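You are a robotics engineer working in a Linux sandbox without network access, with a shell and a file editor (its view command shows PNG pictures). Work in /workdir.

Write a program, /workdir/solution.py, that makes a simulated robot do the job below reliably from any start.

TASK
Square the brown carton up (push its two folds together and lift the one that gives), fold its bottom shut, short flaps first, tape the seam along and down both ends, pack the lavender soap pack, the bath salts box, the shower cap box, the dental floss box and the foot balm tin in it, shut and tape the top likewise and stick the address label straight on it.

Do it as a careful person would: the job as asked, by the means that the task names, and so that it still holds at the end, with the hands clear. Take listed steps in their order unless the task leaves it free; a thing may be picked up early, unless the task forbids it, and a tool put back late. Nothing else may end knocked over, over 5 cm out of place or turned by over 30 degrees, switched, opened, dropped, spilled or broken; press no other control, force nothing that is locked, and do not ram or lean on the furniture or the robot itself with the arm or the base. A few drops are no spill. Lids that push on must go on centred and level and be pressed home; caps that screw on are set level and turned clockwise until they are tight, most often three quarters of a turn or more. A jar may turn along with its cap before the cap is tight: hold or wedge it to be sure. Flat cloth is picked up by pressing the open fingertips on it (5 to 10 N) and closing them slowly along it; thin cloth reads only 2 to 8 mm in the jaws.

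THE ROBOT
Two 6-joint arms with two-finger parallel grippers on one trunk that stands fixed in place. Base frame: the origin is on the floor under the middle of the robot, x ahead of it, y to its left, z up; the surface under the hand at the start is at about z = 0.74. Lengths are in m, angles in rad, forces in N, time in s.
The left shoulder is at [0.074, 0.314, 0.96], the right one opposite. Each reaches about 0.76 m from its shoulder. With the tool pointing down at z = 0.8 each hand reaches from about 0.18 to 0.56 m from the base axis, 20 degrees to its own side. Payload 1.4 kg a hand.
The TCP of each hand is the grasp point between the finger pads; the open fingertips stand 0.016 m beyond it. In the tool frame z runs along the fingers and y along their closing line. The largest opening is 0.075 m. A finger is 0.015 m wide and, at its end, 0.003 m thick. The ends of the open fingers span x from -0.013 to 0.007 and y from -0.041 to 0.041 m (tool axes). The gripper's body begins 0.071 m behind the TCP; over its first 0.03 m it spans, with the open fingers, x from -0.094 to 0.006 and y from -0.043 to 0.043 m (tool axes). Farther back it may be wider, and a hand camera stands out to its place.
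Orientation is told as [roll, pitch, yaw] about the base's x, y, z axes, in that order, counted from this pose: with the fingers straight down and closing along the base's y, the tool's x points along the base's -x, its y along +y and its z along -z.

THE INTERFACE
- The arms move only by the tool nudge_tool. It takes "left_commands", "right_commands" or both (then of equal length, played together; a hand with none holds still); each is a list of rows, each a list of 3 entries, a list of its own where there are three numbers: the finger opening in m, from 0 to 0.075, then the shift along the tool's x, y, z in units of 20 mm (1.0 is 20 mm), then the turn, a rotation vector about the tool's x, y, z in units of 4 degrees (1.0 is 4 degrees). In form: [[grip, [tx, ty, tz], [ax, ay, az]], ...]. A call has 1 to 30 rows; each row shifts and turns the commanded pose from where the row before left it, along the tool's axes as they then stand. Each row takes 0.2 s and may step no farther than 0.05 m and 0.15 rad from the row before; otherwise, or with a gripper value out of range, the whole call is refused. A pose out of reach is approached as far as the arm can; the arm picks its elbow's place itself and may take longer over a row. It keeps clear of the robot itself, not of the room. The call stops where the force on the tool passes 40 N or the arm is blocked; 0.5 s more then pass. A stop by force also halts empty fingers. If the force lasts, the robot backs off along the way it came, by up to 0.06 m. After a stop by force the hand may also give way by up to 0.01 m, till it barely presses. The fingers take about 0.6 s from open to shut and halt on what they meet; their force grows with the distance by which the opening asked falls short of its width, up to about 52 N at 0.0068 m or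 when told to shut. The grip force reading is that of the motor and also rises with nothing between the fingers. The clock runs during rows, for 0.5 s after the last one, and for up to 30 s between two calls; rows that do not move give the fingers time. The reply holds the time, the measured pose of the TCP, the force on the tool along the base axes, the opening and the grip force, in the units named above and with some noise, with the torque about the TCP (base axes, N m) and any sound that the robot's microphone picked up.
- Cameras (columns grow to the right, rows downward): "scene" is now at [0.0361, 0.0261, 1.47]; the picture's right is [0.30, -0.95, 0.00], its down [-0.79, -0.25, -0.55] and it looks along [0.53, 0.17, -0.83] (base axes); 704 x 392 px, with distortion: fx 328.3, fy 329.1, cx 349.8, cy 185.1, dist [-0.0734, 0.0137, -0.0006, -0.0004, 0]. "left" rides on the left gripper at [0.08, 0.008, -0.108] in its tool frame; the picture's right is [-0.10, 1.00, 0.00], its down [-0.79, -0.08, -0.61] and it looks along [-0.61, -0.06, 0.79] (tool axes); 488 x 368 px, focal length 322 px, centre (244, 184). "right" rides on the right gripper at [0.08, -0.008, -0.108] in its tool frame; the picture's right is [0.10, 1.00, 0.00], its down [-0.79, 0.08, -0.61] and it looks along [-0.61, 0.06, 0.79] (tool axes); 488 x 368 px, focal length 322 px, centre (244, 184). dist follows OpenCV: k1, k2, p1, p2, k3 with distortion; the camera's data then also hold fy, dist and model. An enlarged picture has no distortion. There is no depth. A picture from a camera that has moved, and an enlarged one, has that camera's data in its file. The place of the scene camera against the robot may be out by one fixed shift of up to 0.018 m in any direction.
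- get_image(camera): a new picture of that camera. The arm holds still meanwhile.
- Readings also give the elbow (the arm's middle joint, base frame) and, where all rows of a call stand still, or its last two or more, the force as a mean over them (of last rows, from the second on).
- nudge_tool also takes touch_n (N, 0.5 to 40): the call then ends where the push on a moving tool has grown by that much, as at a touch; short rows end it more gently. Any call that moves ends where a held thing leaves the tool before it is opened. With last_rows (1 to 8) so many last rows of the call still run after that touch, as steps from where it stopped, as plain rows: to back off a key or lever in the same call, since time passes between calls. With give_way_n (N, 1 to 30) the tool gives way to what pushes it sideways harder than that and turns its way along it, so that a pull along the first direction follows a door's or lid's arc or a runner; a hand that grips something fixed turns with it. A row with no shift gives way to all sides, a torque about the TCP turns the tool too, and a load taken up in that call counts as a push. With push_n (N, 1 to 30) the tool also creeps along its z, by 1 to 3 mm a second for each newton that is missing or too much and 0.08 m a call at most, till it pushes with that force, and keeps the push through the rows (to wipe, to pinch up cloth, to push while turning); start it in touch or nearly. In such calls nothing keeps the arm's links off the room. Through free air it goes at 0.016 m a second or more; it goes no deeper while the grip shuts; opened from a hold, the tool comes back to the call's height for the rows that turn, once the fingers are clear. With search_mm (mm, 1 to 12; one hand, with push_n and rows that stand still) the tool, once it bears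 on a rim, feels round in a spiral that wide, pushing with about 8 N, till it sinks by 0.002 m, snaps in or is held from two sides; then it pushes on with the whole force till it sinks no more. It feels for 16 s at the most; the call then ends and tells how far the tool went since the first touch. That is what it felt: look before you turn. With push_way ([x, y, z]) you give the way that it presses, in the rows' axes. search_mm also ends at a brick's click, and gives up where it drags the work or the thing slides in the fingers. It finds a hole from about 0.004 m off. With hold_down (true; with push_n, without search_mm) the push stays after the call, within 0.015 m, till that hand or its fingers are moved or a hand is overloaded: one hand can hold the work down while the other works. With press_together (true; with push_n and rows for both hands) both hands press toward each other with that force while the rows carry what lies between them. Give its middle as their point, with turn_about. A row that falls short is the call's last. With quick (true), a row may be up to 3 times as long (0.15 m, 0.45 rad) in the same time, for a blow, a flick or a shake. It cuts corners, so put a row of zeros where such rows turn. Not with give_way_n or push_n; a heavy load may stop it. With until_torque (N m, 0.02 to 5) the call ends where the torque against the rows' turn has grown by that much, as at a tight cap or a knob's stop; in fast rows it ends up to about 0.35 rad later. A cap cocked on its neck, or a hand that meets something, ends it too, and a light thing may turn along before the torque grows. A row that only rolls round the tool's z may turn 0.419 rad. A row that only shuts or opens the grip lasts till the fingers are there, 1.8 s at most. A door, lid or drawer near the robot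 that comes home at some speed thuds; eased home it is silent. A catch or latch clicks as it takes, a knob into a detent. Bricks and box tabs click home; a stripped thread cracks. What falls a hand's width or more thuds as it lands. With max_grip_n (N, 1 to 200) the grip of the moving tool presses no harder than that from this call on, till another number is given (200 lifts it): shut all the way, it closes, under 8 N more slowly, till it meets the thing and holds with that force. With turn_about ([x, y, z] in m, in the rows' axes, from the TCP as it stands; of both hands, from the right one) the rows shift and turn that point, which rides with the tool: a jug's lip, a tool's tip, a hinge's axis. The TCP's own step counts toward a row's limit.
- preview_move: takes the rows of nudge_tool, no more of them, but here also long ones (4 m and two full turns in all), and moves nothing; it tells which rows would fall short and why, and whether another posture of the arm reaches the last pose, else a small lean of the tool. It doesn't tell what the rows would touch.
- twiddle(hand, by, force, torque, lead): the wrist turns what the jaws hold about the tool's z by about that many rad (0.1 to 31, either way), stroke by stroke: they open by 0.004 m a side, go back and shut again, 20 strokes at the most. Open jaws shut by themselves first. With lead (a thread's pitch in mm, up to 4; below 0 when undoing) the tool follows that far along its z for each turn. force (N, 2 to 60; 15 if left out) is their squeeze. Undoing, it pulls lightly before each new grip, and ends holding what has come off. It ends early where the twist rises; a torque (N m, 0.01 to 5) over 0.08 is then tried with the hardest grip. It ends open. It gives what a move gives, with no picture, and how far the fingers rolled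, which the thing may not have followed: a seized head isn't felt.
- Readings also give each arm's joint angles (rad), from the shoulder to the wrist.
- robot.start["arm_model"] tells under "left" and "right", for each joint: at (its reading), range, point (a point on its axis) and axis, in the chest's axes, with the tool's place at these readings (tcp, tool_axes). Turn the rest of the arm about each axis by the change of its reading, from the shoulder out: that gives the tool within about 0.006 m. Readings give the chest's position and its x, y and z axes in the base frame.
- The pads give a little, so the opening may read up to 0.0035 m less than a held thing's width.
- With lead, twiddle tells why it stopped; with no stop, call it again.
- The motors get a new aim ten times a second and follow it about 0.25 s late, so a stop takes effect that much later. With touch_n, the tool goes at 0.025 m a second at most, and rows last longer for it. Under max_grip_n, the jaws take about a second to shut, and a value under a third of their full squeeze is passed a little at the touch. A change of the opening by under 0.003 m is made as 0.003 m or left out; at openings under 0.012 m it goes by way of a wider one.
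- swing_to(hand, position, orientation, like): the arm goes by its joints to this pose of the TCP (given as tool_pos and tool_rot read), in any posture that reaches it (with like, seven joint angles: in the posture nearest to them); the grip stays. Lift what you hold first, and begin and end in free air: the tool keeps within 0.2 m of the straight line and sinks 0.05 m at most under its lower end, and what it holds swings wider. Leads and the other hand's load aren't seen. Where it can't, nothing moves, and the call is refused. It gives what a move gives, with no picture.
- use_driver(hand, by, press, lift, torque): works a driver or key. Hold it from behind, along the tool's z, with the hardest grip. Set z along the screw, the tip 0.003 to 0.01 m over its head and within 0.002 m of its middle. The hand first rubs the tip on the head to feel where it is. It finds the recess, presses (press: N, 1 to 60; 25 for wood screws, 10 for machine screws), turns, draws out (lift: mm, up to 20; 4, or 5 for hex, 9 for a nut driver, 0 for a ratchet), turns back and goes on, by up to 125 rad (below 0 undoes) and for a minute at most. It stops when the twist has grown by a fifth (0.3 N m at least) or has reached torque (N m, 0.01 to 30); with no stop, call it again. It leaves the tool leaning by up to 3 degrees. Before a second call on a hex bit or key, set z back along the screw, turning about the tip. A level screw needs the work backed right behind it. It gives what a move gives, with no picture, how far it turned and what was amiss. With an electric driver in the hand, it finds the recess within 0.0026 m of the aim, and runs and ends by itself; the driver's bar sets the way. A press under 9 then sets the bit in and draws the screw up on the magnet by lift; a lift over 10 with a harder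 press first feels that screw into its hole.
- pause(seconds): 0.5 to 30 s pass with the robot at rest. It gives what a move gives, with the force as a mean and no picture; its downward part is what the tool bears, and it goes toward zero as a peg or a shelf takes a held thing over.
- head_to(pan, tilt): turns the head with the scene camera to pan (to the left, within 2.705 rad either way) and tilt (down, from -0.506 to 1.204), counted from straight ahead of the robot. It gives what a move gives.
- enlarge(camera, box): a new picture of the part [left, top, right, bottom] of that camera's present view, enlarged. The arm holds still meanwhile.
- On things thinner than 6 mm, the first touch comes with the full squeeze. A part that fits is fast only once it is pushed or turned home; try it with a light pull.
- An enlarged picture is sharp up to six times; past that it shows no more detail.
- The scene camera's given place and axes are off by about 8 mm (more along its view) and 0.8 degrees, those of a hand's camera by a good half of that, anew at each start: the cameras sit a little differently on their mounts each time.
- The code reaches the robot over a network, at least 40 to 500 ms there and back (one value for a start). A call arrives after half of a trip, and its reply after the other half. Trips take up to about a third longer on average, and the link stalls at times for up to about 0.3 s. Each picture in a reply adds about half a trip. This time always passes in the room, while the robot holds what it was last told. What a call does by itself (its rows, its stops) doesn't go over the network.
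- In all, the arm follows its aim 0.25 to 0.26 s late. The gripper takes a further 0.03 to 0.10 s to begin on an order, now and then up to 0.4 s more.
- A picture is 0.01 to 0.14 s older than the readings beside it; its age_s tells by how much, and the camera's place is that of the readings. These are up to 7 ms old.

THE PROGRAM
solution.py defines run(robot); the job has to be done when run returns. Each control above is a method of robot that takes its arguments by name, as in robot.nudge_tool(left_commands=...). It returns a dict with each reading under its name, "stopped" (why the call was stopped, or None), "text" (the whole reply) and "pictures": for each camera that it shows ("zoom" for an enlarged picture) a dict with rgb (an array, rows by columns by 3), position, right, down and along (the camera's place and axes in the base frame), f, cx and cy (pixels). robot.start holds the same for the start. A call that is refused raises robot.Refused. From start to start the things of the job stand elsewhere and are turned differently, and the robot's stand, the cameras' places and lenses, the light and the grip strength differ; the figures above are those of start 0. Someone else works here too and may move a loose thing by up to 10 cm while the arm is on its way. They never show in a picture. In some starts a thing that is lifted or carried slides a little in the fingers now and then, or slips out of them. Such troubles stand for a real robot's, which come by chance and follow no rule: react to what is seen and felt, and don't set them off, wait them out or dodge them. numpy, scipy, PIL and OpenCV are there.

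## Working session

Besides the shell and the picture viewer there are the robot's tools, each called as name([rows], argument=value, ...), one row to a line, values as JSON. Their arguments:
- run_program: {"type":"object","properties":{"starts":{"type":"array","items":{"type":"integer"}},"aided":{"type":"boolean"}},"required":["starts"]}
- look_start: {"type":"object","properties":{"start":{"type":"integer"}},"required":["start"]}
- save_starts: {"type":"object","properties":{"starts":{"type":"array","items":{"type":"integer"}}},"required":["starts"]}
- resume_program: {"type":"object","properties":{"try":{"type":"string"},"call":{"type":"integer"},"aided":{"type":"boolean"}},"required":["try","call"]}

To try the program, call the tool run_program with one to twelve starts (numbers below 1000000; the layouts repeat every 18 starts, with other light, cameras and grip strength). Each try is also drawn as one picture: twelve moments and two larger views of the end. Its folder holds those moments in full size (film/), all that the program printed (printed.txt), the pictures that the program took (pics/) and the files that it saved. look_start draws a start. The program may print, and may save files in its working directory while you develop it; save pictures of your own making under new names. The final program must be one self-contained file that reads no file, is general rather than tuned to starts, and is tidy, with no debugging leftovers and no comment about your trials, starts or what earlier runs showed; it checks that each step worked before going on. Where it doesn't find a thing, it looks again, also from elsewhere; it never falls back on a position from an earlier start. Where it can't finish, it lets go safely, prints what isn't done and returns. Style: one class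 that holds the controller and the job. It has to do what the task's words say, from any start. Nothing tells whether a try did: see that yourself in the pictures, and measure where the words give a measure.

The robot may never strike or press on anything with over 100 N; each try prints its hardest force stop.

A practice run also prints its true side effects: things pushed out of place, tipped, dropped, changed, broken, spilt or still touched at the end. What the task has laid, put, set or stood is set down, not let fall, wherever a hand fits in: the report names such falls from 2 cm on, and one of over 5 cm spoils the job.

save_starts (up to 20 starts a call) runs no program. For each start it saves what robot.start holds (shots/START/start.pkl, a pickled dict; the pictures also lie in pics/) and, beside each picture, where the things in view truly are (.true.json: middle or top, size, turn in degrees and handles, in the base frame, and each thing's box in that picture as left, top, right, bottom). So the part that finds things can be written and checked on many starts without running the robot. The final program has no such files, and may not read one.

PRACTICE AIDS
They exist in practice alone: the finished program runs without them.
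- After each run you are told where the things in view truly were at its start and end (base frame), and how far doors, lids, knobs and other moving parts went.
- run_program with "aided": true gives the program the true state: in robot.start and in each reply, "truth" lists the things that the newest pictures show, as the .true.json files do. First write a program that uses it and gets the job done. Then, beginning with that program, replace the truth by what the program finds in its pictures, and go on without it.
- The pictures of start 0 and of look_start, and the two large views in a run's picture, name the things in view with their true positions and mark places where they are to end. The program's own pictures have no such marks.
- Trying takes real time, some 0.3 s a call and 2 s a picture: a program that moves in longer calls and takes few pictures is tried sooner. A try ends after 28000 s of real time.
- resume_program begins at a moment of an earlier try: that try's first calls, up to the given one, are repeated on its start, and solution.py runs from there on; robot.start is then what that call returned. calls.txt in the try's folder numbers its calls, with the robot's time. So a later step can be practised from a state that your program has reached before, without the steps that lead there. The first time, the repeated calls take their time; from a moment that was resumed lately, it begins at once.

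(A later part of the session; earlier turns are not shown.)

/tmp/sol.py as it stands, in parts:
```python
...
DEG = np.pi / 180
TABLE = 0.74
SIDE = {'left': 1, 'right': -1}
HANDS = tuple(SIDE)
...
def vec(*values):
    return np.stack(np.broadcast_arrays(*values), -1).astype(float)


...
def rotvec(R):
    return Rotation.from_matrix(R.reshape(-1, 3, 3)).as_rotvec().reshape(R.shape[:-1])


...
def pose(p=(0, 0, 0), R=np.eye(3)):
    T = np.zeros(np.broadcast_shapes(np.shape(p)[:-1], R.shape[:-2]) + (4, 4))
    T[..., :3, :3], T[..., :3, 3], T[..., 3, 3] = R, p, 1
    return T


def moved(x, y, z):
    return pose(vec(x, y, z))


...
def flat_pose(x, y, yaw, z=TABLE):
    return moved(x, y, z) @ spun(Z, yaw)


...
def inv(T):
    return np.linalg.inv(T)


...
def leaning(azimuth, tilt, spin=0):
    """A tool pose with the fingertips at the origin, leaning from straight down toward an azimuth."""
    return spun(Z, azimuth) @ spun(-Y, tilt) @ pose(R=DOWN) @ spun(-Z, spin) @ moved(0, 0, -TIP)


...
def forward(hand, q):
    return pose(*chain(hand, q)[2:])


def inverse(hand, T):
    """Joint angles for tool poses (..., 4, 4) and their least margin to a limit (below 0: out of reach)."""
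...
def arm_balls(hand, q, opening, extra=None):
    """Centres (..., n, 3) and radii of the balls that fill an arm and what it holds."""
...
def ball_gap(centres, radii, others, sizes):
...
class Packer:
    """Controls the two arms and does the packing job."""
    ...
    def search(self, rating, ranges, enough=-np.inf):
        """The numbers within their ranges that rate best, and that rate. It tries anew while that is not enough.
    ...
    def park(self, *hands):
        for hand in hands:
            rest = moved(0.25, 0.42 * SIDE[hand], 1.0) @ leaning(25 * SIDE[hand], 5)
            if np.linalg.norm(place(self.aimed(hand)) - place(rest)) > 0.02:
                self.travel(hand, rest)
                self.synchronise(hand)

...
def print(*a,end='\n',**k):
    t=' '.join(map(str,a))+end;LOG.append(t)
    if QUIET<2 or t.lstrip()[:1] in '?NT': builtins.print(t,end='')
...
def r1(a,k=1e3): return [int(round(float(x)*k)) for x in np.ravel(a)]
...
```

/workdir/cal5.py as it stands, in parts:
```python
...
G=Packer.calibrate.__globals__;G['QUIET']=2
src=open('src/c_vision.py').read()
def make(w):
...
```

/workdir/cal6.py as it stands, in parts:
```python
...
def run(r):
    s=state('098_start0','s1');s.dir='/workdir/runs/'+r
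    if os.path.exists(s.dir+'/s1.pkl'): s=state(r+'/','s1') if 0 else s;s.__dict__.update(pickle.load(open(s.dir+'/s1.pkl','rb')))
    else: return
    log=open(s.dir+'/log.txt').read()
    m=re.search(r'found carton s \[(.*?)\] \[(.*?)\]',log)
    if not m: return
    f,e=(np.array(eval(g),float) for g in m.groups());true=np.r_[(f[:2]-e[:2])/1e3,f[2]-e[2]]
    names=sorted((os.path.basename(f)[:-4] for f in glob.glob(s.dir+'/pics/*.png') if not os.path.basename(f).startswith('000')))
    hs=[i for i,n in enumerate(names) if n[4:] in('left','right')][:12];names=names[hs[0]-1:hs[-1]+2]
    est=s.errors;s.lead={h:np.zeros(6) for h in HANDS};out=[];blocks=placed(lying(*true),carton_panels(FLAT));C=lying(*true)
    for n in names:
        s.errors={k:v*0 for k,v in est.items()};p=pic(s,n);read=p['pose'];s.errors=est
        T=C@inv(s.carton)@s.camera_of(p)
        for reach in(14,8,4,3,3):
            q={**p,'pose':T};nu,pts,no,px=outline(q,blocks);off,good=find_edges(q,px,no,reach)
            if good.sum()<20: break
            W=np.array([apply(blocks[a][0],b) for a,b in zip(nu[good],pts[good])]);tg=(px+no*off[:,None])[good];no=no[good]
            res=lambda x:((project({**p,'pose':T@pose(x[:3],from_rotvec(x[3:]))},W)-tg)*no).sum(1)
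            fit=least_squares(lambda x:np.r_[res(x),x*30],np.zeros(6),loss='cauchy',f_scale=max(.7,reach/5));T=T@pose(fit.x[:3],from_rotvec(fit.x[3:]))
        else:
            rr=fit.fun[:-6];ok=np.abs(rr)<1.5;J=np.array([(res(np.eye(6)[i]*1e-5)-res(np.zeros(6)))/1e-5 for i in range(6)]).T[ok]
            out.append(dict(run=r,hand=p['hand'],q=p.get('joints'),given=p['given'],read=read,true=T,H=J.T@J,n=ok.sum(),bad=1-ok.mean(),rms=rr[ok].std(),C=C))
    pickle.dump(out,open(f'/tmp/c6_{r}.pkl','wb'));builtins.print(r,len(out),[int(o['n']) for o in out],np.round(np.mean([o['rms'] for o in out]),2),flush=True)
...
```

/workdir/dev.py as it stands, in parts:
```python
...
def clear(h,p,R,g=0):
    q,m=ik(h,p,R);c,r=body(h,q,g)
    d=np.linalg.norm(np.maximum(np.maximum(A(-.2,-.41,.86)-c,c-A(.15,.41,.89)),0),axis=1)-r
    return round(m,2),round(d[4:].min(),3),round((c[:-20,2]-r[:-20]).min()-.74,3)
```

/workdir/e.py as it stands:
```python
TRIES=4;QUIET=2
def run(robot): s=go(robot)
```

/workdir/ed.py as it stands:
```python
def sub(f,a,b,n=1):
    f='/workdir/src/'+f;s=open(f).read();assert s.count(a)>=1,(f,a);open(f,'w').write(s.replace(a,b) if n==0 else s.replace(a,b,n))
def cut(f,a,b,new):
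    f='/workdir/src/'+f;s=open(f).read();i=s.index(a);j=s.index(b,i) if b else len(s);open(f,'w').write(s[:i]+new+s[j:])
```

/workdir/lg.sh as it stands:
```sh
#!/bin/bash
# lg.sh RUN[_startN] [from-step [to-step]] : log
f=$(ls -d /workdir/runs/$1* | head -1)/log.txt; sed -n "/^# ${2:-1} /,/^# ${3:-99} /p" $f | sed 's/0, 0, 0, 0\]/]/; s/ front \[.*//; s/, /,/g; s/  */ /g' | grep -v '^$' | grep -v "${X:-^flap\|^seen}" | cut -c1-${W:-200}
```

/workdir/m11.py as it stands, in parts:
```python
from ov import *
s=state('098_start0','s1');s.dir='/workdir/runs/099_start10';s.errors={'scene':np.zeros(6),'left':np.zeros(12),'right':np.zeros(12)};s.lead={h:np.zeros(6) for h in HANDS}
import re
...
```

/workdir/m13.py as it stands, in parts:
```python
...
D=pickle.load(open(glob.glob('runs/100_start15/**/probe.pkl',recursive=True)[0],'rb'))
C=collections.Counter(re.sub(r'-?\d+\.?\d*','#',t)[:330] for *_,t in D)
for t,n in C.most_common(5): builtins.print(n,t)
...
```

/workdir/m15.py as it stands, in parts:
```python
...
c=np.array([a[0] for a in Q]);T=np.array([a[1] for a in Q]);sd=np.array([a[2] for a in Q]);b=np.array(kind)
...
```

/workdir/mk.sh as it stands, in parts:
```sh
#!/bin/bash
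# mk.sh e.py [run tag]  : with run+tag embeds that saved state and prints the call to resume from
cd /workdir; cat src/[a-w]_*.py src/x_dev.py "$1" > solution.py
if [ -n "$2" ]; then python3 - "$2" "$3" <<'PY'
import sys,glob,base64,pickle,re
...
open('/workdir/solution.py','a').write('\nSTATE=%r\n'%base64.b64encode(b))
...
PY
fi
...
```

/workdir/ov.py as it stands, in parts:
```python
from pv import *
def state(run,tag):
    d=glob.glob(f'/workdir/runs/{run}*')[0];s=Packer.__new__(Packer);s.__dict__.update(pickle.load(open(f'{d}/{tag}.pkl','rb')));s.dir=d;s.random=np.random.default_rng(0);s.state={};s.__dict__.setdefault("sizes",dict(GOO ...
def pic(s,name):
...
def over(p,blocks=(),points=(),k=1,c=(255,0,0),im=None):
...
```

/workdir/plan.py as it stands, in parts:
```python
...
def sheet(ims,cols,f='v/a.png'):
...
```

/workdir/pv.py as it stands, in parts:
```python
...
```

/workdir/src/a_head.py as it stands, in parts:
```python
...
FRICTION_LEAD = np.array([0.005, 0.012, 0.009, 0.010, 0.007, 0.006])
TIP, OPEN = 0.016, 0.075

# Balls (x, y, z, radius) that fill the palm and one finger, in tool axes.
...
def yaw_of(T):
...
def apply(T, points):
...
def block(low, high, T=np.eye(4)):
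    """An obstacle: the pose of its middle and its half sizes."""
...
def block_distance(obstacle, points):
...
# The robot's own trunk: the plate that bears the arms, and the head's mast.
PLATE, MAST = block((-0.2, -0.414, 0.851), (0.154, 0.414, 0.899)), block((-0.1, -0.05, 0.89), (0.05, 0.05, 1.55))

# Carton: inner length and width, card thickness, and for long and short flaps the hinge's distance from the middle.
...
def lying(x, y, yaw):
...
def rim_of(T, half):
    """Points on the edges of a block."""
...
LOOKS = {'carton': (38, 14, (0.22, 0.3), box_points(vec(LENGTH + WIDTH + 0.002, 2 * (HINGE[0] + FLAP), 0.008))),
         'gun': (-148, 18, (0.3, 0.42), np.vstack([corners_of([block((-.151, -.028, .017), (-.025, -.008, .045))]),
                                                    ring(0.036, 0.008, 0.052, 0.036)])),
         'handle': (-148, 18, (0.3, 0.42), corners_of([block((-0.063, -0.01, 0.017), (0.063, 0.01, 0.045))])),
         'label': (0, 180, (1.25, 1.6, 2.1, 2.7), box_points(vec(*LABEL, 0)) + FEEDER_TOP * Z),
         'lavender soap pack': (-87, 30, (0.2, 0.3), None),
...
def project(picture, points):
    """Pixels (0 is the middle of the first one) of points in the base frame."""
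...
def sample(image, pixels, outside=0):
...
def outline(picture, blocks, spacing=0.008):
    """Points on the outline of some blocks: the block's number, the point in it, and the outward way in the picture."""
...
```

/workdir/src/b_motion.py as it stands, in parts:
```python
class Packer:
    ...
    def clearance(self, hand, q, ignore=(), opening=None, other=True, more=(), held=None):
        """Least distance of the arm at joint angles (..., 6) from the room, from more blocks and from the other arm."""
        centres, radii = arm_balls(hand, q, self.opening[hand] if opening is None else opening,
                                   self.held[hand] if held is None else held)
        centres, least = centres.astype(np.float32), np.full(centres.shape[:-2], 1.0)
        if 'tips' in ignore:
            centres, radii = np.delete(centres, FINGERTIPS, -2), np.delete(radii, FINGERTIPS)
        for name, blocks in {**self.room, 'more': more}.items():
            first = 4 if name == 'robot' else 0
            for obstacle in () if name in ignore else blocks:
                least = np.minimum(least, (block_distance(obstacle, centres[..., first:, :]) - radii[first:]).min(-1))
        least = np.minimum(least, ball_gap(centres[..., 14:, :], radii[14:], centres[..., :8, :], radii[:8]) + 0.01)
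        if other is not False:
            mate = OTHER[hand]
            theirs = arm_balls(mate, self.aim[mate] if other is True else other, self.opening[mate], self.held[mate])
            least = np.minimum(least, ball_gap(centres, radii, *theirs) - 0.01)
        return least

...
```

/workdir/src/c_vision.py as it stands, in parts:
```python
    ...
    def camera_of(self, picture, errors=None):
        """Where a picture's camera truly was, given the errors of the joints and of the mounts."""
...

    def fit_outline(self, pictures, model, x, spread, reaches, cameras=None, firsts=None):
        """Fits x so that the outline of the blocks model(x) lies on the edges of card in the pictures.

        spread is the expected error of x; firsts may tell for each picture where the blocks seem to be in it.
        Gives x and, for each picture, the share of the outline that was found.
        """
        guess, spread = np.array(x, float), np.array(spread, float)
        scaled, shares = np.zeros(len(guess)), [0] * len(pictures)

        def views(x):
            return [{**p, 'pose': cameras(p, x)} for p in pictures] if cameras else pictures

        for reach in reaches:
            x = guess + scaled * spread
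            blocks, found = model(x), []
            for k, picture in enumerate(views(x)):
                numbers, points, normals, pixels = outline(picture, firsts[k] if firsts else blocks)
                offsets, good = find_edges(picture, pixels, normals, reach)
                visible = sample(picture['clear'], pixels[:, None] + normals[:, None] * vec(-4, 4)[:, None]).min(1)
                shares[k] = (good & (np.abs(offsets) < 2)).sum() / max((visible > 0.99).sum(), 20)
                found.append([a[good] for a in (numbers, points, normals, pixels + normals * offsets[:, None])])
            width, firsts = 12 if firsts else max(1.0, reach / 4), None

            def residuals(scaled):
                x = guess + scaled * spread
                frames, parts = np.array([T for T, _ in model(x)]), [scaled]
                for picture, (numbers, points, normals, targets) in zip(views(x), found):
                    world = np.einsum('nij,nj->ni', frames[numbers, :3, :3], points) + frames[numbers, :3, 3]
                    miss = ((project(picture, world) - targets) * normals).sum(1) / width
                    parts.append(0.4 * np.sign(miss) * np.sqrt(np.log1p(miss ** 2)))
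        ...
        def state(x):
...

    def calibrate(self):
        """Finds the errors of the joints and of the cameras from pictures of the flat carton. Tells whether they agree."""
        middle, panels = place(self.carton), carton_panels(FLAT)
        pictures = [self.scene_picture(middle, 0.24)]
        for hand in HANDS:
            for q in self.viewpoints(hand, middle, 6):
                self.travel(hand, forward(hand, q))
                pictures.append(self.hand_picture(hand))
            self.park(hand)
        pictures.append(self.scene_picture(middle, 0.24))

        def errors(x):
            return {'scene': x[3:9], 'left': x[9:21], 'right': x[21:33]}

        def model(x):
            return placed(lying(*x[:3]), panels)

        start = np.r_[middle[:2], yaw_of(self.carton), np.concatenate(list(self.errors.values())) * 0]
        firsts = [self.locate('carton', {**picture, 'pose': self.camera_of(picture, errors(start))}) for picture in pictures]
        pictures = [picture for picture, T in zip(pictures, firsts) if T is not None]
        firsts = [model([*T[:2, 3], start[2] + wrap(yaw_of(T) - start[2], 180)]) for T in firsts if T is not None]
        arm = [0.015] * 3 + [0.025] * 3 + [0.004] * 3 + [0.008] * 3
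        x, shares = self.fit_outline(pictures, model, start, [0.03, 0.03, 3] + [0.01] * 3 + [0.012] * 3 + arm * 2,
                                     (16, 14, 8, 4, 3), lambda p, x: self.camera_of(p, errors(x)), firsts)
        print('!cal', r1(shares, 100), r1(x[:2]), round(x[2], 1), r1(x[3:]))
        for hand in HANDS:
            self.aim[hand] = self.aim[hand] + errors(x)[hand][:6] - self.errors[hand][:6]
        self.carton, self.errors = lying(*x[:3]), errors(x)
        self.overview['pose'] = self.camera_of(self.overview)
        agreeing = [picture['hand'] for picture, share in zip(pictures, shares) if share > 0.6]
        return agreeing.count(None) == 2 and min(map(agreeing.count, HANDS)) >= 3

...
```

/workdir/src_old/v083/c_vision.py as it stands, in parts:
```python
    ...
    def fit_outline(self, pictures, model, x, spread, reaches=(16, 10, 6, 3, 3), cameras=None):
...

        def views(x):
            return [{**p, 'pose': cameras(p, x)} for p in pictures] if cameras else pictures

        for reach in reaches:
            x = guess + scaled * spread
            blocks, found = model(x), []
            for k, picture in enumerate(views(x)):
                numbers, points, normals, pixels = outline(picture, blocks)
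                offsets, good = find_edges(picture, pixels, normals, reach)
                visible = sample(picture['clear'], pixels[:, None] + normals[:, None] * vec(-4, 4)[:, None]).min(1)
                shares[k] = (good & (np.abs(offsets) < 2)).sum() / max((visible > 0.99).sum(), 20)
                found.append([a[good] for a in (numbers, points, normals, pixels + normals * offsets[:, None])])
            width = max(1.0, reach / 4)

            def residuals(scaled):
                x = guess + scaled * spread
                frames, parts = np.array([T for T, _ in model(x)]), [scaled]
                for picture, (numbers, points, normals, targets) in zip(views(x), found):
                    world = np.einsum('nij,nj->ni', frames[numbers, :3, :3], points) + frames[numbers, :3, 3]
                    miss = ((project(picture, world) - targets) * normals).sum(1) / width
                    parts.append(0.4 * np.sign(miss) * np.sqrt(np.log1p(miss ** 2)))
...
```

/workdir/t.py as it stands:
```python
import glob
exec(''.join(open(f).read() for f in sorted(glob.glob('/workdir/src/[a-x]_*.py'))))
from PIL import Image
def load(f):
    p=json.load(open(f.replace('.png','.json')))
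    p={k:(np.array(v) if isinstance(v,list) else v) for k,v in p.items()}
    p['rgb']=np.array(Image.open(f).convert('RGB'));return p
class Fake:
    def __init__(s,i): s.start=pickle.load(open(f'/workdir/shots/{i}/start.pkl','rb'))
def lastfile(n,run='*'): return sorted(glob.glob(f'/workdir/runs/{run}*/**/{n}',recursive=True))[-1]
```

```bash
cd /workdir && cat > m16.py <<'E'
import os;os.environ['OMP_NUM_THREADS']='1'
exec(open('m15.py').read().split("gp=block")[0])
def bd(lo,hi,P):
    d=np.abs(P-(lo+hi)/2)-(hi-lo)/2;return np.linalg.norm(np.maximum(d,0),axis=-1)+np.minimum(d.max(-1),0)
def gap(x,K):
    B=x[:3*K].reshape(K,3);px,pz0,pz1,py,br,bz,dw=x[3*K:]
    P=(T[:,None,:3,3]+np.einsum('nij,kj->nki',T[:,:3,:3],vec(B[:,0],0,B[:,1])))*np.c_[np.ones(len(sd)),sd,np.ones(len(sd))][:,None]
    P=np.concatenate([P,c[:,4:14]],1);R=np.r_[B[:,2],r[4:14]+dw]
    g=np.minimum(bd(vec(-.2,-py,pz0),vec(px,py,pz1),P),np.hypot(np.hypot(P[...,0]-.06,P[...,1]-.3),np.maximum(P[...,2]-bz,0)+np.maximum(.89-P[...,2],0))-br)-R
    return g.min(1)
R_=np.random.default_rng(0)
for K in(2,3,4):
    best=None
    for t in range(25):
        x0=np.r_[np.c_[R_.uniform(-.07,.07,K),R_.uniform(-.14,0,K),R_.uniform(.03,.06,K)].ravel(),.15,.855,.895,.41,.05,1,0]
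        def res(x): g=gap(x,K);return np.r_[np.where(b,g,np.minimum(g,0))/.004,(x[3*K:]-vec(.15,.855,.895,.41,.05,1,0))/vec(.002,.02,.02,.02,.02,.03,.02)]
        f=least_squares(res,x0,loss='soft_l1',max_nfev=40)
        if best is None or f.cost<best.cost: best=f
    g=gap(best.x,K);builtins.print(K,round(best.cost),r1(best.x),'boundary',r1(np.percentile(g[b],[0,10,50,90,97,100])),'free',r1(np.percentile(g[~b],[0,3,10])),flush=True)
E
time python3 m16.py | sed 's/, /,/g'
```

```text
2 157 [86,-117,30,-25,-50,79,151,792,852,418,51,963,3] boundary [-19,-10,1,12,16,27] free [-14,-4,3]
3 137 [-18,-27,61,-30,-63,77,86,-116,26,156,792,851,421,54,964,0] boundary [-22,-10,1,9,11,20] free [-12,-4,3]
4 131 [85,-118,30,-40,-68,80,93,45,-23,-22,-43,74,152,796,850,423,49,968,4] boundary [-20,-9,1,11,13,16] free [-13,-5,2]
real	0m26.192s
user	0m26.049s
sys	0m0.044s
```

```bash
cd /workdir && cat > e_probe2.py <<'E'
def run(robot):
    s=Packer(robot);s.park(*HANDS);R=np.random.default_rng(1);out=[]
    def row(A,B):
        d=inv(A)@B;return [.05,(d[:3,3]/.02).tolist(),(rotvec(d[:3,:3])/(4*DEG)).tolist()]
    def gap(a,b): return ball_gap(*arm_balls('left',a,.05),*arm_balls('right',b,.05))
    home={h:inverse(h,s.command[h])[0] for h in HANDS}
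    while len(out)<520:
        P=vec(R.uniform(.34,.52),R.uniform(-.15,.1),R.uniform(.82,.95));T={h:pose(P+R.normal(size=3)*vec(.05,.03,.04)+Y*SIDE[h]*R.uniform(0,.1))@leaning(R.uniform(-180,180),R.uniform(0,65),R.uniform(-180,180)) for h in HANDS}
        q={h:inverse(h,T[h]) for h in HANDS};u=inverse('right',moved(0,-.11,0)@T['right'])
        if min(q['left'][1],q['right'][1],u[1])<.08 or not -.02<gap(q['left'][0],q['right'][0])<.06: continue
        W={'left':np.linspace(home['left'],q['left'][0],7),'right':np.linspace(home['right'],u[0],7)}
        if min(gap(a,b) for a,b in zip(W['left'],W['right']))<.07: continue
        way={h:[forward(h,x) for x in W[h]]+[T[h]] for h in HANDS}
        try: t=robot.preview_move(**{h+'_commands':[row(a,b) for a,b in zip(way[h],way[h][1:])] for h in HANDS})['text']
        except robot.Refused as e: t='refused '+str(e)
        out.append((q['left'][0],q['right'][0],t))
    pickle.dump(out,open('probe.pkl','wb'))
E
./mk.sh e_probe2.py
```

```text
(no output)
```

run_program(starts=[6], aided=true)

```text
start 6: the program ran to its end; ended at 78 s after 524 calls; force stops 0; side effects: none; picture: runs/101_start6/film.png
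truly, at the start (base frame, m): lavender soap pack middle [0.339, -0.041, 0.754], turned 102.0 degrees; brown carton inside top [0.209, -0.213, 0.818], turned -140.0 degrees; bath salts box middle [0.385, -0.117, 0.759], turned -140.0 degrees; shower cap box middle [0.449, -0.18, 0.751], turned -132.0 degrees; dental floss box middle [0.518, -0.11, 0.75], turned 18.0 degrees; foot balm tin middle [0.419, 0.04, 0.752], turned -81.0 degrees; address label middle [0.251, -0.619, 0.815], turned -135.0 degrees; brown carton left top flap middle [0.32, -0.289, 0.748], turned to 0.0 degrees (shut 90.0, open 0.0); brown carton left wall middle [0.265, -0.224, 0.748], turned to 2.0 degrees (shut 90.0, open 0.0); brown carton front top flap middle [0.295, -0.315, 0.742], turned to 0.0 degrees (shut 90.0, open 0.0); brown carton left bottom flap middle [0.21, -0.159, 0.748], turned to 0.0 degrees (shut 90.0, open 0.0); brown carton back top flap middle [0.181, -0.412, 0.751], turned to 0.0 degrees (shut 90.0, open 0.0); brown carton front bottom flap middle [0.18, -0.179, 0.742], turned to 0.0 degrees (shut 90.0, open 0.0); brown carton back wall middle [0.124, -0.344, 0.751], turned to 178.0 degrees (shut 90.0, open 0.0); label feeder middle [0.269, -0.637, 0.777], turned -135.0 degrees
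truly, at the end (base frame, m): lavender soap pack middle [0.339, -0.041, 0.754], turned 102.0 degrees; brown carton inside top [0.209, -0.213, 0.818], turned -140.0 degrees; bath salts box middle [0.385, -0.117, 0.759], turned -140.0 degrees; shower cap box middle [0.449, -0.18, 0.751], turned -132.0 degrees; dental floss box middle [0.518, -0.11, 0.75], turned 18.0 degrees; foot balm tin middle [0.419, 0.04, 0.752], turned -81.0 degrees; address label middle [0.251, -0.619, 0.815], turned -135.0 degrees; brown carton back top flap middle [0.181, -0.412, 0.751], turned to 0.0 degrees (shut 90.0, open 0.0); brown carton front top flap middle [0.295, -0.315, 0.742], turned to 0.0 degrees (shut 90.0, open 0.0); brown carton back wall middle [0.124, -0.344, 0.751], turned to 178.0 degrees (shut 90.0, open 0.0); brown carton left top flap middle [0.32, -0.289, 0.748], turned to 0.0 degrees (shut 90.0, open 0.0); brown carton left wall middle [0.265, -0.224, 0.748], turned to 2.0 degrees (shut 90.0, open 0.0); label feeder middle [0.269, -0.637, 0.777], turned -135.0 degrees; brown carton front bottom flap middle [0.18, -0.179, 0.742], turned to 0.0 degrees (shut 90.0, open 0.0); brown carton left bottom flap middle [0.21, -0.159, 0.748], turned to 0.0 degrees (shut 90.0, open 0.0); blue tape gun middle [-0.026, -0.576, 0.769], turned -35.0 degrees
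truly, parts that move: brown carton left top flap turns from 90 (shut) to 0 (open) degrees: 0 at the start, 0 to 0 on the way, 0 at the end; brown carton left wall turns from 90 (shut) to 0 (open) degrees: 2 at the start, 2 to 2 on the way, 2 at the end; brown carton front top flap turns from 90 (shut) to 0 (open) degrees: 0 at the start, 0 to 0 on the way, 0 at the end; brown carton left bottom flap turns from 90 (shut) to 0 (open) degrees: 0 at the start, 0 to 0 on the way, 0 at the end; brown carton back top flap turns from 90 (shut) to 0 (open) degrees: 0 at the start, 0 to 0 on the way, 0 at the end; brown carton front bottom flap turns from 90 (shut) to 0 (open) degrees: 0 at the start, 0 to 0 on the way, 0 at the end; brown carton back wall turns from 90 (shut) to 0 (open) degrees: 178 at the start, 178 to 178 on the way, 178 at the end
```

```bash
cd /workdir && cat > m17.py <<'E'
import os;os.environ['OMP_NUM_THREADS']='1'
from pv import *
import re,collections
D=pickle.load(open(glob.glob('runs/101_start6/**/probe.pkl',recursive=True)[0],'rb'))
for t,n in collections.Counter(re.sub(r'-?\d+\.?\d*','#',t)[:110] for *_,t in D).most_common(5): builtins.print(n,t)
L,Rr,b=[],[],[]
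for l,q,t in D:
    m=re.search(r'right hand would fall short: row 7 \(row 7.*?short by ([\d.]+) m',t)
    if 'short' in t and not m: continue
    L.append(l);Rr.append(inverse('right',moved(0,-float(m.group(1)) if m else 0,0)@forward('right',q))[0]);b.append(bool(m))
L,Rr,b=map(np.array,(L,Rr,b));g=ball_gap(*arm_balls('left',L,.05),*arm_balls('right',Rr,.05))
if b.any(): builtins.print(b.sum(),'boundary',r1(np.percentile(g[b],[0,10,50,90,97,100])),'free',r1(np.percentile(g[~b],[0,3,10])))
E
python3 m17.py
```

```text
469 every row is in reach
48 right hand would fall short: row # (row #: the arm would meet the other arm; short by # m and # rad; another p
2 left hand would fall short: row #, # (row #: the arm would meet the robot's body; short by # m and # rad; no c
1 right hand would fall short: row #, # (row #: the arm would meet the robot's body; short by # m and # rad; no 
48 boundary [-13, -9, 3, 19, 23, 24] free [-20, -11, -3]
```

```bash
cd /workdir; python3 - <<'E'
from ed import *
sub('a_head.py',"""PLATE, MAST = block((-0.2, -0.414, 0.851), (0.154, 0.414, 0.899)), block((-0.1, -0.05, 0.89), (0.05, 0.05, 1.55))
""","""PLATE, MAST = block((-0.2, -0.41, 0.855), (0.15, 0.41, 0.895)), block((-0.1, -0.05, 0.89), (0.05, 0.05, 1.55))
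# The robot refuses any command that takes these balls round a hand into these parts of its trunk.
GUARDS = np.array([(-0.025, 0, -0.05, 0.094), (0.086, 0, -0.117, 0.045)])
GUARDED = [block((-0.2, -0.418, 0.792), (0.151, 0.418, 0.852))] + [block((0.015, y - 0.045, 0.85), (0.105, y + 0.045, 0.963))
                                                                   for y in (-0.3, 0.3)]
""")
sub('b_motion.py',"""        least = np.minimum(least, ball_gap(centres[..., 14:, :]""","""        guards = apply(forward(hand, q - self.errors[hand][:6]), GUARDS[:, :3])
        for obstacle in GUARDED:
            least = np.minimum(least, (block_distance(obstacle, guards) - GUARDS[:, 3]).min(-1))
        least = np.minimum(least, ball_gap(centres[..., 14:, :]""")
# calibration start
sub('c_vision.py',"reaches, cameras=None, firsts=None):","reaches, cameras=None, first=None):")
sub('c_vision.py',"spread is the expected error of x; firsts may tell for each picture where the blocks seem to be in it.","spread is the expected error of x; first may be a better x to begin with.")
sub('c_vision.py',"scaled, shares = np.zeros(len(guess)), [0] * len(pictures)","scaled, shares = ((guess if first is None else first) - guess) / spread, [0] * len(pictures)")
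sub('c_vision.py',"outline(picture, firsts[k] if firsts else blocks)","outline(picture, blocks)")
sub('c_vision.py',"width, firsts = 12 if firsts else max(1.0, reach / 4), None","width = max(1.0, reach / 4)")
sub('c_vision.py',"""    def calibrate(self):
""","""    def rough_errors(self, hand, pictures):
        \"\"\"The joint errors with which the flat carton's outline best parts card from table in a hand's pictures.\"\"\"
        half, gaps = LOOKS['carton'][3].max(0) * (1, 1, 0), vec(0.008, 0.02, 0.04)[:, None] * (1, 1, 0)
        inner, outer = (np.vstack([rim_of(self.carton, half + sign * gap) for gap in gaps]) for sign in (-1, 1))

        def rating(*errors):
            errors, total = np.hstack(errors), 0
            for picture in (picture for picture in pictures if picture['hand'] == hand):
                to_camera = inv(forward(hand, picture['joints'] + errors) @ picture['given'])
                card = np.where(picture['clear'] > 0, picture['card'], np.nan)
                within, beyond = (sample(card, project({**picture, 'pose': np.eye(4)}, apply(to_camera, points)), np.nan)
                                  for points in (inner, outer))
                total += np.nan_to_num(within - beyond).mean(1)
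            return total - 0.01 * ((errors / ARM_ERRORS[:6]) ** 2).sum(1)

        return self.search(rating, np.outer(ARM_ERRORS[:6], (-3, 3)))[0]

    def calibrate(self):
""")
cut('c_vision.py',"        start = np.r_[middle[:2], yaw_of(self.carton), np.concatenate","        print('!cal'","""        guess = np.r_[middle[:2], yaw_of(self.carton), np.zeros(30)]
        first = np.concatenate([guess[:3], self.errors['scene']] + [np.r_[self.rough_errors(hand, pictures), np.zeros(6)] for hand in HANDS])
        x, shares = self.fit_outline(pictures, model, guess, np.r_[0.03, 0.03, 3, [0.008] * 6, ARM_ERRORS, ARM_ERRORS],
                                     (24, 16, 10, 6, 4, 3), lambda p, x: self.camera_of(p, errors(x)), first)
""")
sub('a_head.py',"TIP, OPEN = 0.016, 0.075\n","# How far the six joints and the camera's mount (place, turn) are likely to be from what is read.\nARM_ERRORS = np.array([0.016, 0.01, 0.016, 0.038, 0.02, 0.04] + [0.005] * 6)\nTIP, OPEN = 0.016, 0.075\n")
E
./mk.sh e.py; cat > cal9.py <<'E'
import os;os.environ['OMP_NUM_THREADS']='1'
from ov import *
import sys,re,time
G=Packer.calibrate.__globals__;G['QUIET']=2
for r in sys.argv[1:]:
    s=state('098_start0','s1');s.dir='/workdir/runs/'+r;log=open(s.dir+'/log.txt').read();s.errors={k:v*0 for k,v in s.errors.items()};s.lead={h:np.zeros(6) for h in HANDS}
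    names=sorted((os.path.basename(f)[:-4] for f in glob.glob(s.dir+'/pics/*.png') if not os.path.basename(f).startswith('000')))
    hs=[i for i,n in enumerate(names) if n[4:] in('left','right')][:12];P=[pic(s,n) for n in names[hs[0]-1:hs[-1]+2]]
    m=re.search(r'found carton s \[(.*?)\] (\[.*?\])?',log);f=np.array(eval(m.group(1)),float);e=np.array(eval(m.group(2) or '[0,0,0]'));s.carton=lying(*f[:2]/1e3,f[2])
    it=iter(P);s.scene_picture=s.hand_picture=lambda *a:next(it);s.viewpoints=lambda *a:[np.zeros(6)]*6;s.travel=s.park=lambda *a:0;s.overview=P[0];G['LOG'].clear();t=time.time()
    ok=s.calibrate();builtins.print(r[4:],ok,round(time.time()-t),'err',r1(s.carton[:2,3]-(f-e)[:2]/1e3),G['LOG'][-1].replace(', ',',')[5:].split(']')[0],r1(s.errors['left'][:6]),r1(s.errors['right'][:6]),flush=True)
E
ls -d runs/099_* | xargs -n1 basename | xargs -P2 -n6 python3 cal9.py 2>&1 | sed 's/, /,/g'
cat > m18.py <<'E'
exec(open('m15.py').read().split("gp=block")[0])
g=np.min([(block_distance(o,apply(T,GUARDS[:,:3]))-GUARDS[:,3]).min(-1) for o in GUARDED]+[(block_distance(old,c)-r)[:,4:].min(1)],0)
builtins.print('boundary',r1(np.percentile(g[b],[0,10,50,90,97,100])),'free',r1(np.percentile(g[~b],[0,3,10,25])))
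E
python3 m18.py
```

```text
start10 True 4 err [-6,11] [100,93,98,99,101,99,97,97,80,38,89,89,99,100 [-34,11,11,97,16,-21] [19,-2,6,0,-15,70]
start2 False 4 err [-18,2] [99,15,8,39,31,0,16,93,93,86,83,91,73,99 [7,9,16,-36,10,-74] [15,6,17,28,2,32]
start11 True 4 err [2,6] [99,95,76,83,91,100,99,98,95,95,71,92,99,99 [-7,-9,19,-7,35,-17] [26,-4,5,-31,21,35]
start4 True 4 err [-9,0] [100,92,91,94,89,99,62,89,84,76,96,89,87,100 [-3,4,12,20,-6,28] [-15,0,6,34,-13,26]
start12 True 4 err [0,-4] [99,99,100,101,99,101,70,98,92,86,101,98,95,99 [12,-2,5,-23,15,1] [-10,1,8,2,12,41]
start5 True 4 err [-15,-10] [100,100,95,65,94,97,97,54,98,92,97,96,97,100 [30,6,3,1,-4,-54] [-27,4,20,65,-12,-27]
start13 True 3 err [7,-2] [99,100,99,91,96,75,93,98,96,100,81,98,94,99 [-1,3,5,-47,-29,-81] [10,-6,-2,-32,27,-23]
start7 True 3 err [-6,1] [99,90,86,89,102,86,94,92,87,101,96,97,90,99 [-8,5,3,27,-10,-21] [-3,4,6,17,-17,-50]
start8 True 3 err [-3,-4] [99,93,66,43,99,93,95,85,75,94,91,91,91,99 [8,1,5,-12,-15,-53] [-1,2,1,26,33,-21]
start14 True 4 err [2,6] [99,90,89,94,96,80,86,100,72,87,94,98,100,99 [-37,3,16,42,-21,-64] [12,2,-1,-18,1,20]
start9 True 4 err [-9,-9] [100,78,93,77,88,69,88,98,84,95,91,75,90,99 [38,8,-16,8,16,-51] [-31,-4,22,50,-5,-28]
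start15 True 4 err [7,66] [99,96,97,92,89,81,28,92,96,94,84,89,92,99 [-57,9,2,50,-19,-28] [42,-14,12,-72,13,-31]
boundary [-33, -24, -13, 0, 6, 37] free [-34, -20, -13, -2]
```

```bash
cd /workdir && grep -h '!cal' runs/099_start{2,8}/log.txt | sed 's/, /,/g' | cut -c1-200; cat > cal10.py <<'E'
src=open('cal9.py').read().replace("ok=s.calibrate();","R0=s.rough_errors('left',P);builtins.print(r1(R0));E={**s.errors,'left':np.r_[R0,np.zeros(6)]};sheet([cv2.resize(over({**p,'pose':s.camera_of(p,E),'rgb':p['rgb']*.6+100*p['card'][...,None]},[(s.carton,LOOKS['carton'][3].max(0)*(1,1,0))]),None,fx=.42,fy=.42) for p in P[1:7]],6);continue;")
exec(src)
E
python3 cal10.py 099_start2
```

```text
!cal [100,63,82,69,76,70,96,98,90,81,97,96,100] [274,13] -94.3 [-1,4,-6,5,5,10,-7,12,18,43,-5,-20,0,4,0,-4,2,4,16,14,13,25,0,24,0,3,1,-1,-7,-3]
!cal [99,95,97,94,102,101,99,99,101,97,95,99,99] [521,-113] 6.3 [-19,-7,10,-1,-12,-8,10,4,1,-13,-18,-52,2,-1,8,-3,-6,1,-8,6,2,23,32,-25,-1,-1,1,2,8,4]
[15, 0, -25, -44, 13, -35]
```

View /workdir/v/a.png

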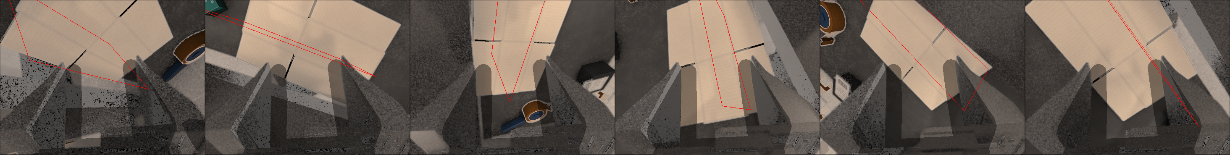

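```bash
cd /workdir && python3 - <<'E'
from ed import *
sub('c_vision.py',"        inner, outer = (np.vstack([rim_of(self.carton, half + sign * gap) for gap in gaps]) for sign in (-1, 1))","""        foot = flat_pose(*self.carton[:2, 3], yaw_of(self.carton), TABLE + 0.008)
        inner, outer = (np.vstack([rim_of(foot, half + sign * gap) for gap in gaps]) for sign in (-1, 1))""")
E
./mk.sh e.py;ls -d runs/099_* | xargs -n1 basename | xargs -P2 -n6 python3 cal9.py 2>&1 | sed 's/, /,/g' | cut -d'[' -f1-3
```

```text
start10 True 3 err [-6,11] [100,93,99,99,101,99,97,97,80,38,89,89,99,100 
start2 True 3 err [-18,3] [100,46,62,71,58,70,52,92,94,86,82,91,72,100 
start4 True 3 err [-9,0] [100,92,91,94,89,99,62,89,84,76,96,90,87,100 
start11 True 3 err [2,6] [99,95,76,83,91,100,99,98,95,95,71,92,99,99 
start12 True 3 err [0,-4] [99,99,100,101,99,101,70,98,92,86,101,98,95,99 
start5 True 3 err [-15,-10] [100,100,95,65,94,97,97,54,98,92,97,96,97,100 
start13 True 3 err [7,-2] [99,100,99,91,96,74,93,98,96,100,81,98,94,99 
start7 True 3 err [-6,1] [99,91,86,89,102,86,94,92,87,101,96,97,90,99 
start14 True 3 err [2,6] [99,90,89,93,96,81,86,100,73,86,94,98,100,99 
start8 True 3 err [-3,-4] [99,93,66,43,99,93,95,85,73,94,91,91,91,99 
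start15 True 4 err [7,66] [99,95,97,92,89,81,28,93,96,94,84,89,92,99 
start9 True 3 err [-9,-8] [100,80,93,77,87,69,86,96,84,90,91,79,90,99 
```

```bash
cd /workdir && sed -n 1,47p src/e_fold.py; W=150 X='^seen\|^\[ \|^flap\|^!here\|^!there\|^!drag\|^!glance' ./lg.sh 099_start12 12 14 | grep -v "^MOVED [ldsb][aeh]" | tail -22
```

```text
    # ---------------------------------------------------------------- folding the flaps

    def folding_rate(self, carton, *tilts):
        panels = carton_panels(90.0)
        around, angles = placed(carton, panels[:5] + panels[6:7]), vec(0, 0, 45, 90, 120, 145)
        ways = {hand: raised(folder(carton, hand, angles, *tilts[2 * i:2 * i + 2], 0.025 * np.eye(6)[0])[1], 0.03 * np.eye(6)[0])
                for i, hand in enumerate(HANDS)}
        room = np.minimum(self.rate('left', ways['left'], opening=FOLD_OPENING, other=inverse('right', ways['right'])[0],
                                    more=around),
                          self.rate('right', ways['right'], opening=FOLD_OPENING, other=False, more=around))
        return np.minimum(room, 0.012) + 0.004 * np.abs(carton[..., 1, 0]).ravel() - 0.004

    def fold_short_flaps(self, peak):
        """Both hands push the short flaps in together, far past level, and hold them till the creases set."""
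        choice = self.arrange(self.folding_rate, FOLDING_RANGES, 0.008)
        tilts = dict(zip(HANDS, choice.reshape(2, 2)))
        now, effort = dict.fromkeys(HANDS, 0.0), dict.fromkeys(HANDS, FOLD_FORCE)

        def at(hand, angle, gap=0.0):
            return folder(self.carton, hand, angle, *tilts[hand], gap)

        def sweep(angles, sizes):
            steps = {}
            for hand in HANDS:
                flaps, poses = at(hand, angles[hand])
                steps[hand] = self.steps(hand, poses, push=flaps[:, :3, 1] * sizes[hand][:, None])
            self.play(steps)

        for hand in HANDS:
            self.travel(hand, raised(at(hand, 0.0, 0.025)[1], 0.03), FOLD_OPENING)
        self.confirm()
        self.play({hand: self.steps(hand, raised(at(hand, 0.0, vec(0.025, 0.02, 0.014, 0.008, 0.002))[1],
                                                 vec(0.015, 0, 0, 0, 0))) for hand in HANDS})
        for _ in range(10):
            angles = {hand: np.linspace(now[hand], min(now[hand] + 28, min(now.values()) + 45, peak), 6)[1:]
                      for hand in HANDS}
            sweep(angles, {hand: effort[hand] * np.clip(angles[hand] / 25, 0, 1) for hand in HANDS})
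            for hand in HANDS:
                _, inward, up = apply(inv(at(hand, 0.0)[0]) @ self.tool(hand), (-0.003, 0, 0.01))
                now[hand] = min(wrap(np.arctan2(inward, up) / DEG - 82) + 90, peak)
                felt = -self.force(hand) @ at(hand, now[hand])[0][:3, 1]
                effort[hand] = np.clip(felt, 0.7 * FOLD_FORCE, 1.6 * FOLD_FORCE)
            self.rep(str(r1(list(now.values()),1)),.2*(_ in(0,2)))
            if min(now.values()) > peak - 5:
                break
        if min(now.values()) < peak - 20:
!survey [429,-37,792] [-92,91] [-2,4,2,4,90,90,90,90] [94]
!survey [429,-37,792] [-92,91] [-2,4,2,4,90,90,90,90] [95]
MOVED brown carton [-1,24,-2,-2,-1] sweep:1544 fold_short_flaps:1554
MOVED foot balm tin [-3,21,0,-2,-1] sweep:1544 fold_short_flaps:1554
[34,31] l[-82,-4,93]F[0,0,0]w61.4 r[87,-3,88]F[2,0,0]w62.6 C[349,-8,792]y87t90 LTF=5.5 RTF=52.8 
MOVED brown carton [1,24,0,-1,0] sweep:1544 fold_short_flaps:1554
MOVED foot balm tin [0,23,0,-1,0] sweep:1544 fold_short_flaps:1554
[66,66] l[-61,-3,69]F[0,0,0]w61.4 r[67,-4,66]F[1,0,0]w62.6 C[350,16,792]y86t90 LTF=3.8 RTF=65 
MOVED brown carton [-1,10,0,-1,0] sweep:1544 fold_short_flaps:1554
MOVED foot balm tin [0,8,0,0,0] sweep:1544 fold_short_flaps:1554
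[99,102] l[-54,-2,39]F[1,0,1]w61.4 r[60,-5,37]F[4,-2,4]w62.6 C[349,26,792]y85t90 RTF=80.2 
[130,102] l[-64,0,10]F[1,0,2]w61.4 r[64,-5,36]F[4,-5,20]w62.8 C[349,26,792]y85t90 LTF=9 
MOVED brown carton [1,16,0,0,0] sweep:1544 fold_short_flaps:1554
MOVED foot balm tin [-1,15,0,-1,0] sweep:1544 fold_short_flaps:1554
[138,138] l[-74,0,1]F[1,1,1]w61.4 r[91,-11,-6]F[1,-1,5]w62.6 C[350,42,792]y85t90 LTF=5.4 RTF=52.1 
held l[-74,0,1]F[1,1,1]w61.4 r[91,-11,-6]F[1,-1,5]w62.6 C[350,42,792]y85t90 LTF=5 RTF=51.2 
MOVED brown carton [-1,8,0,0,0] sweep:1544 fold_short_flaps:1568
MOVED foot balm tin [0,8,0,0,0] sweep:1544 fold_short_flaps:1568
!survey [421,-32,792] [-96,90] [0,84,2,84,90,90,90,90] [32]
?look again 0.020195217881040794
!survey [428,43,792] [-96,92] [-2,84,2,84,90,90,90,90] [97]
# 14 folding the front flap of the top t=917 cpu=97
```

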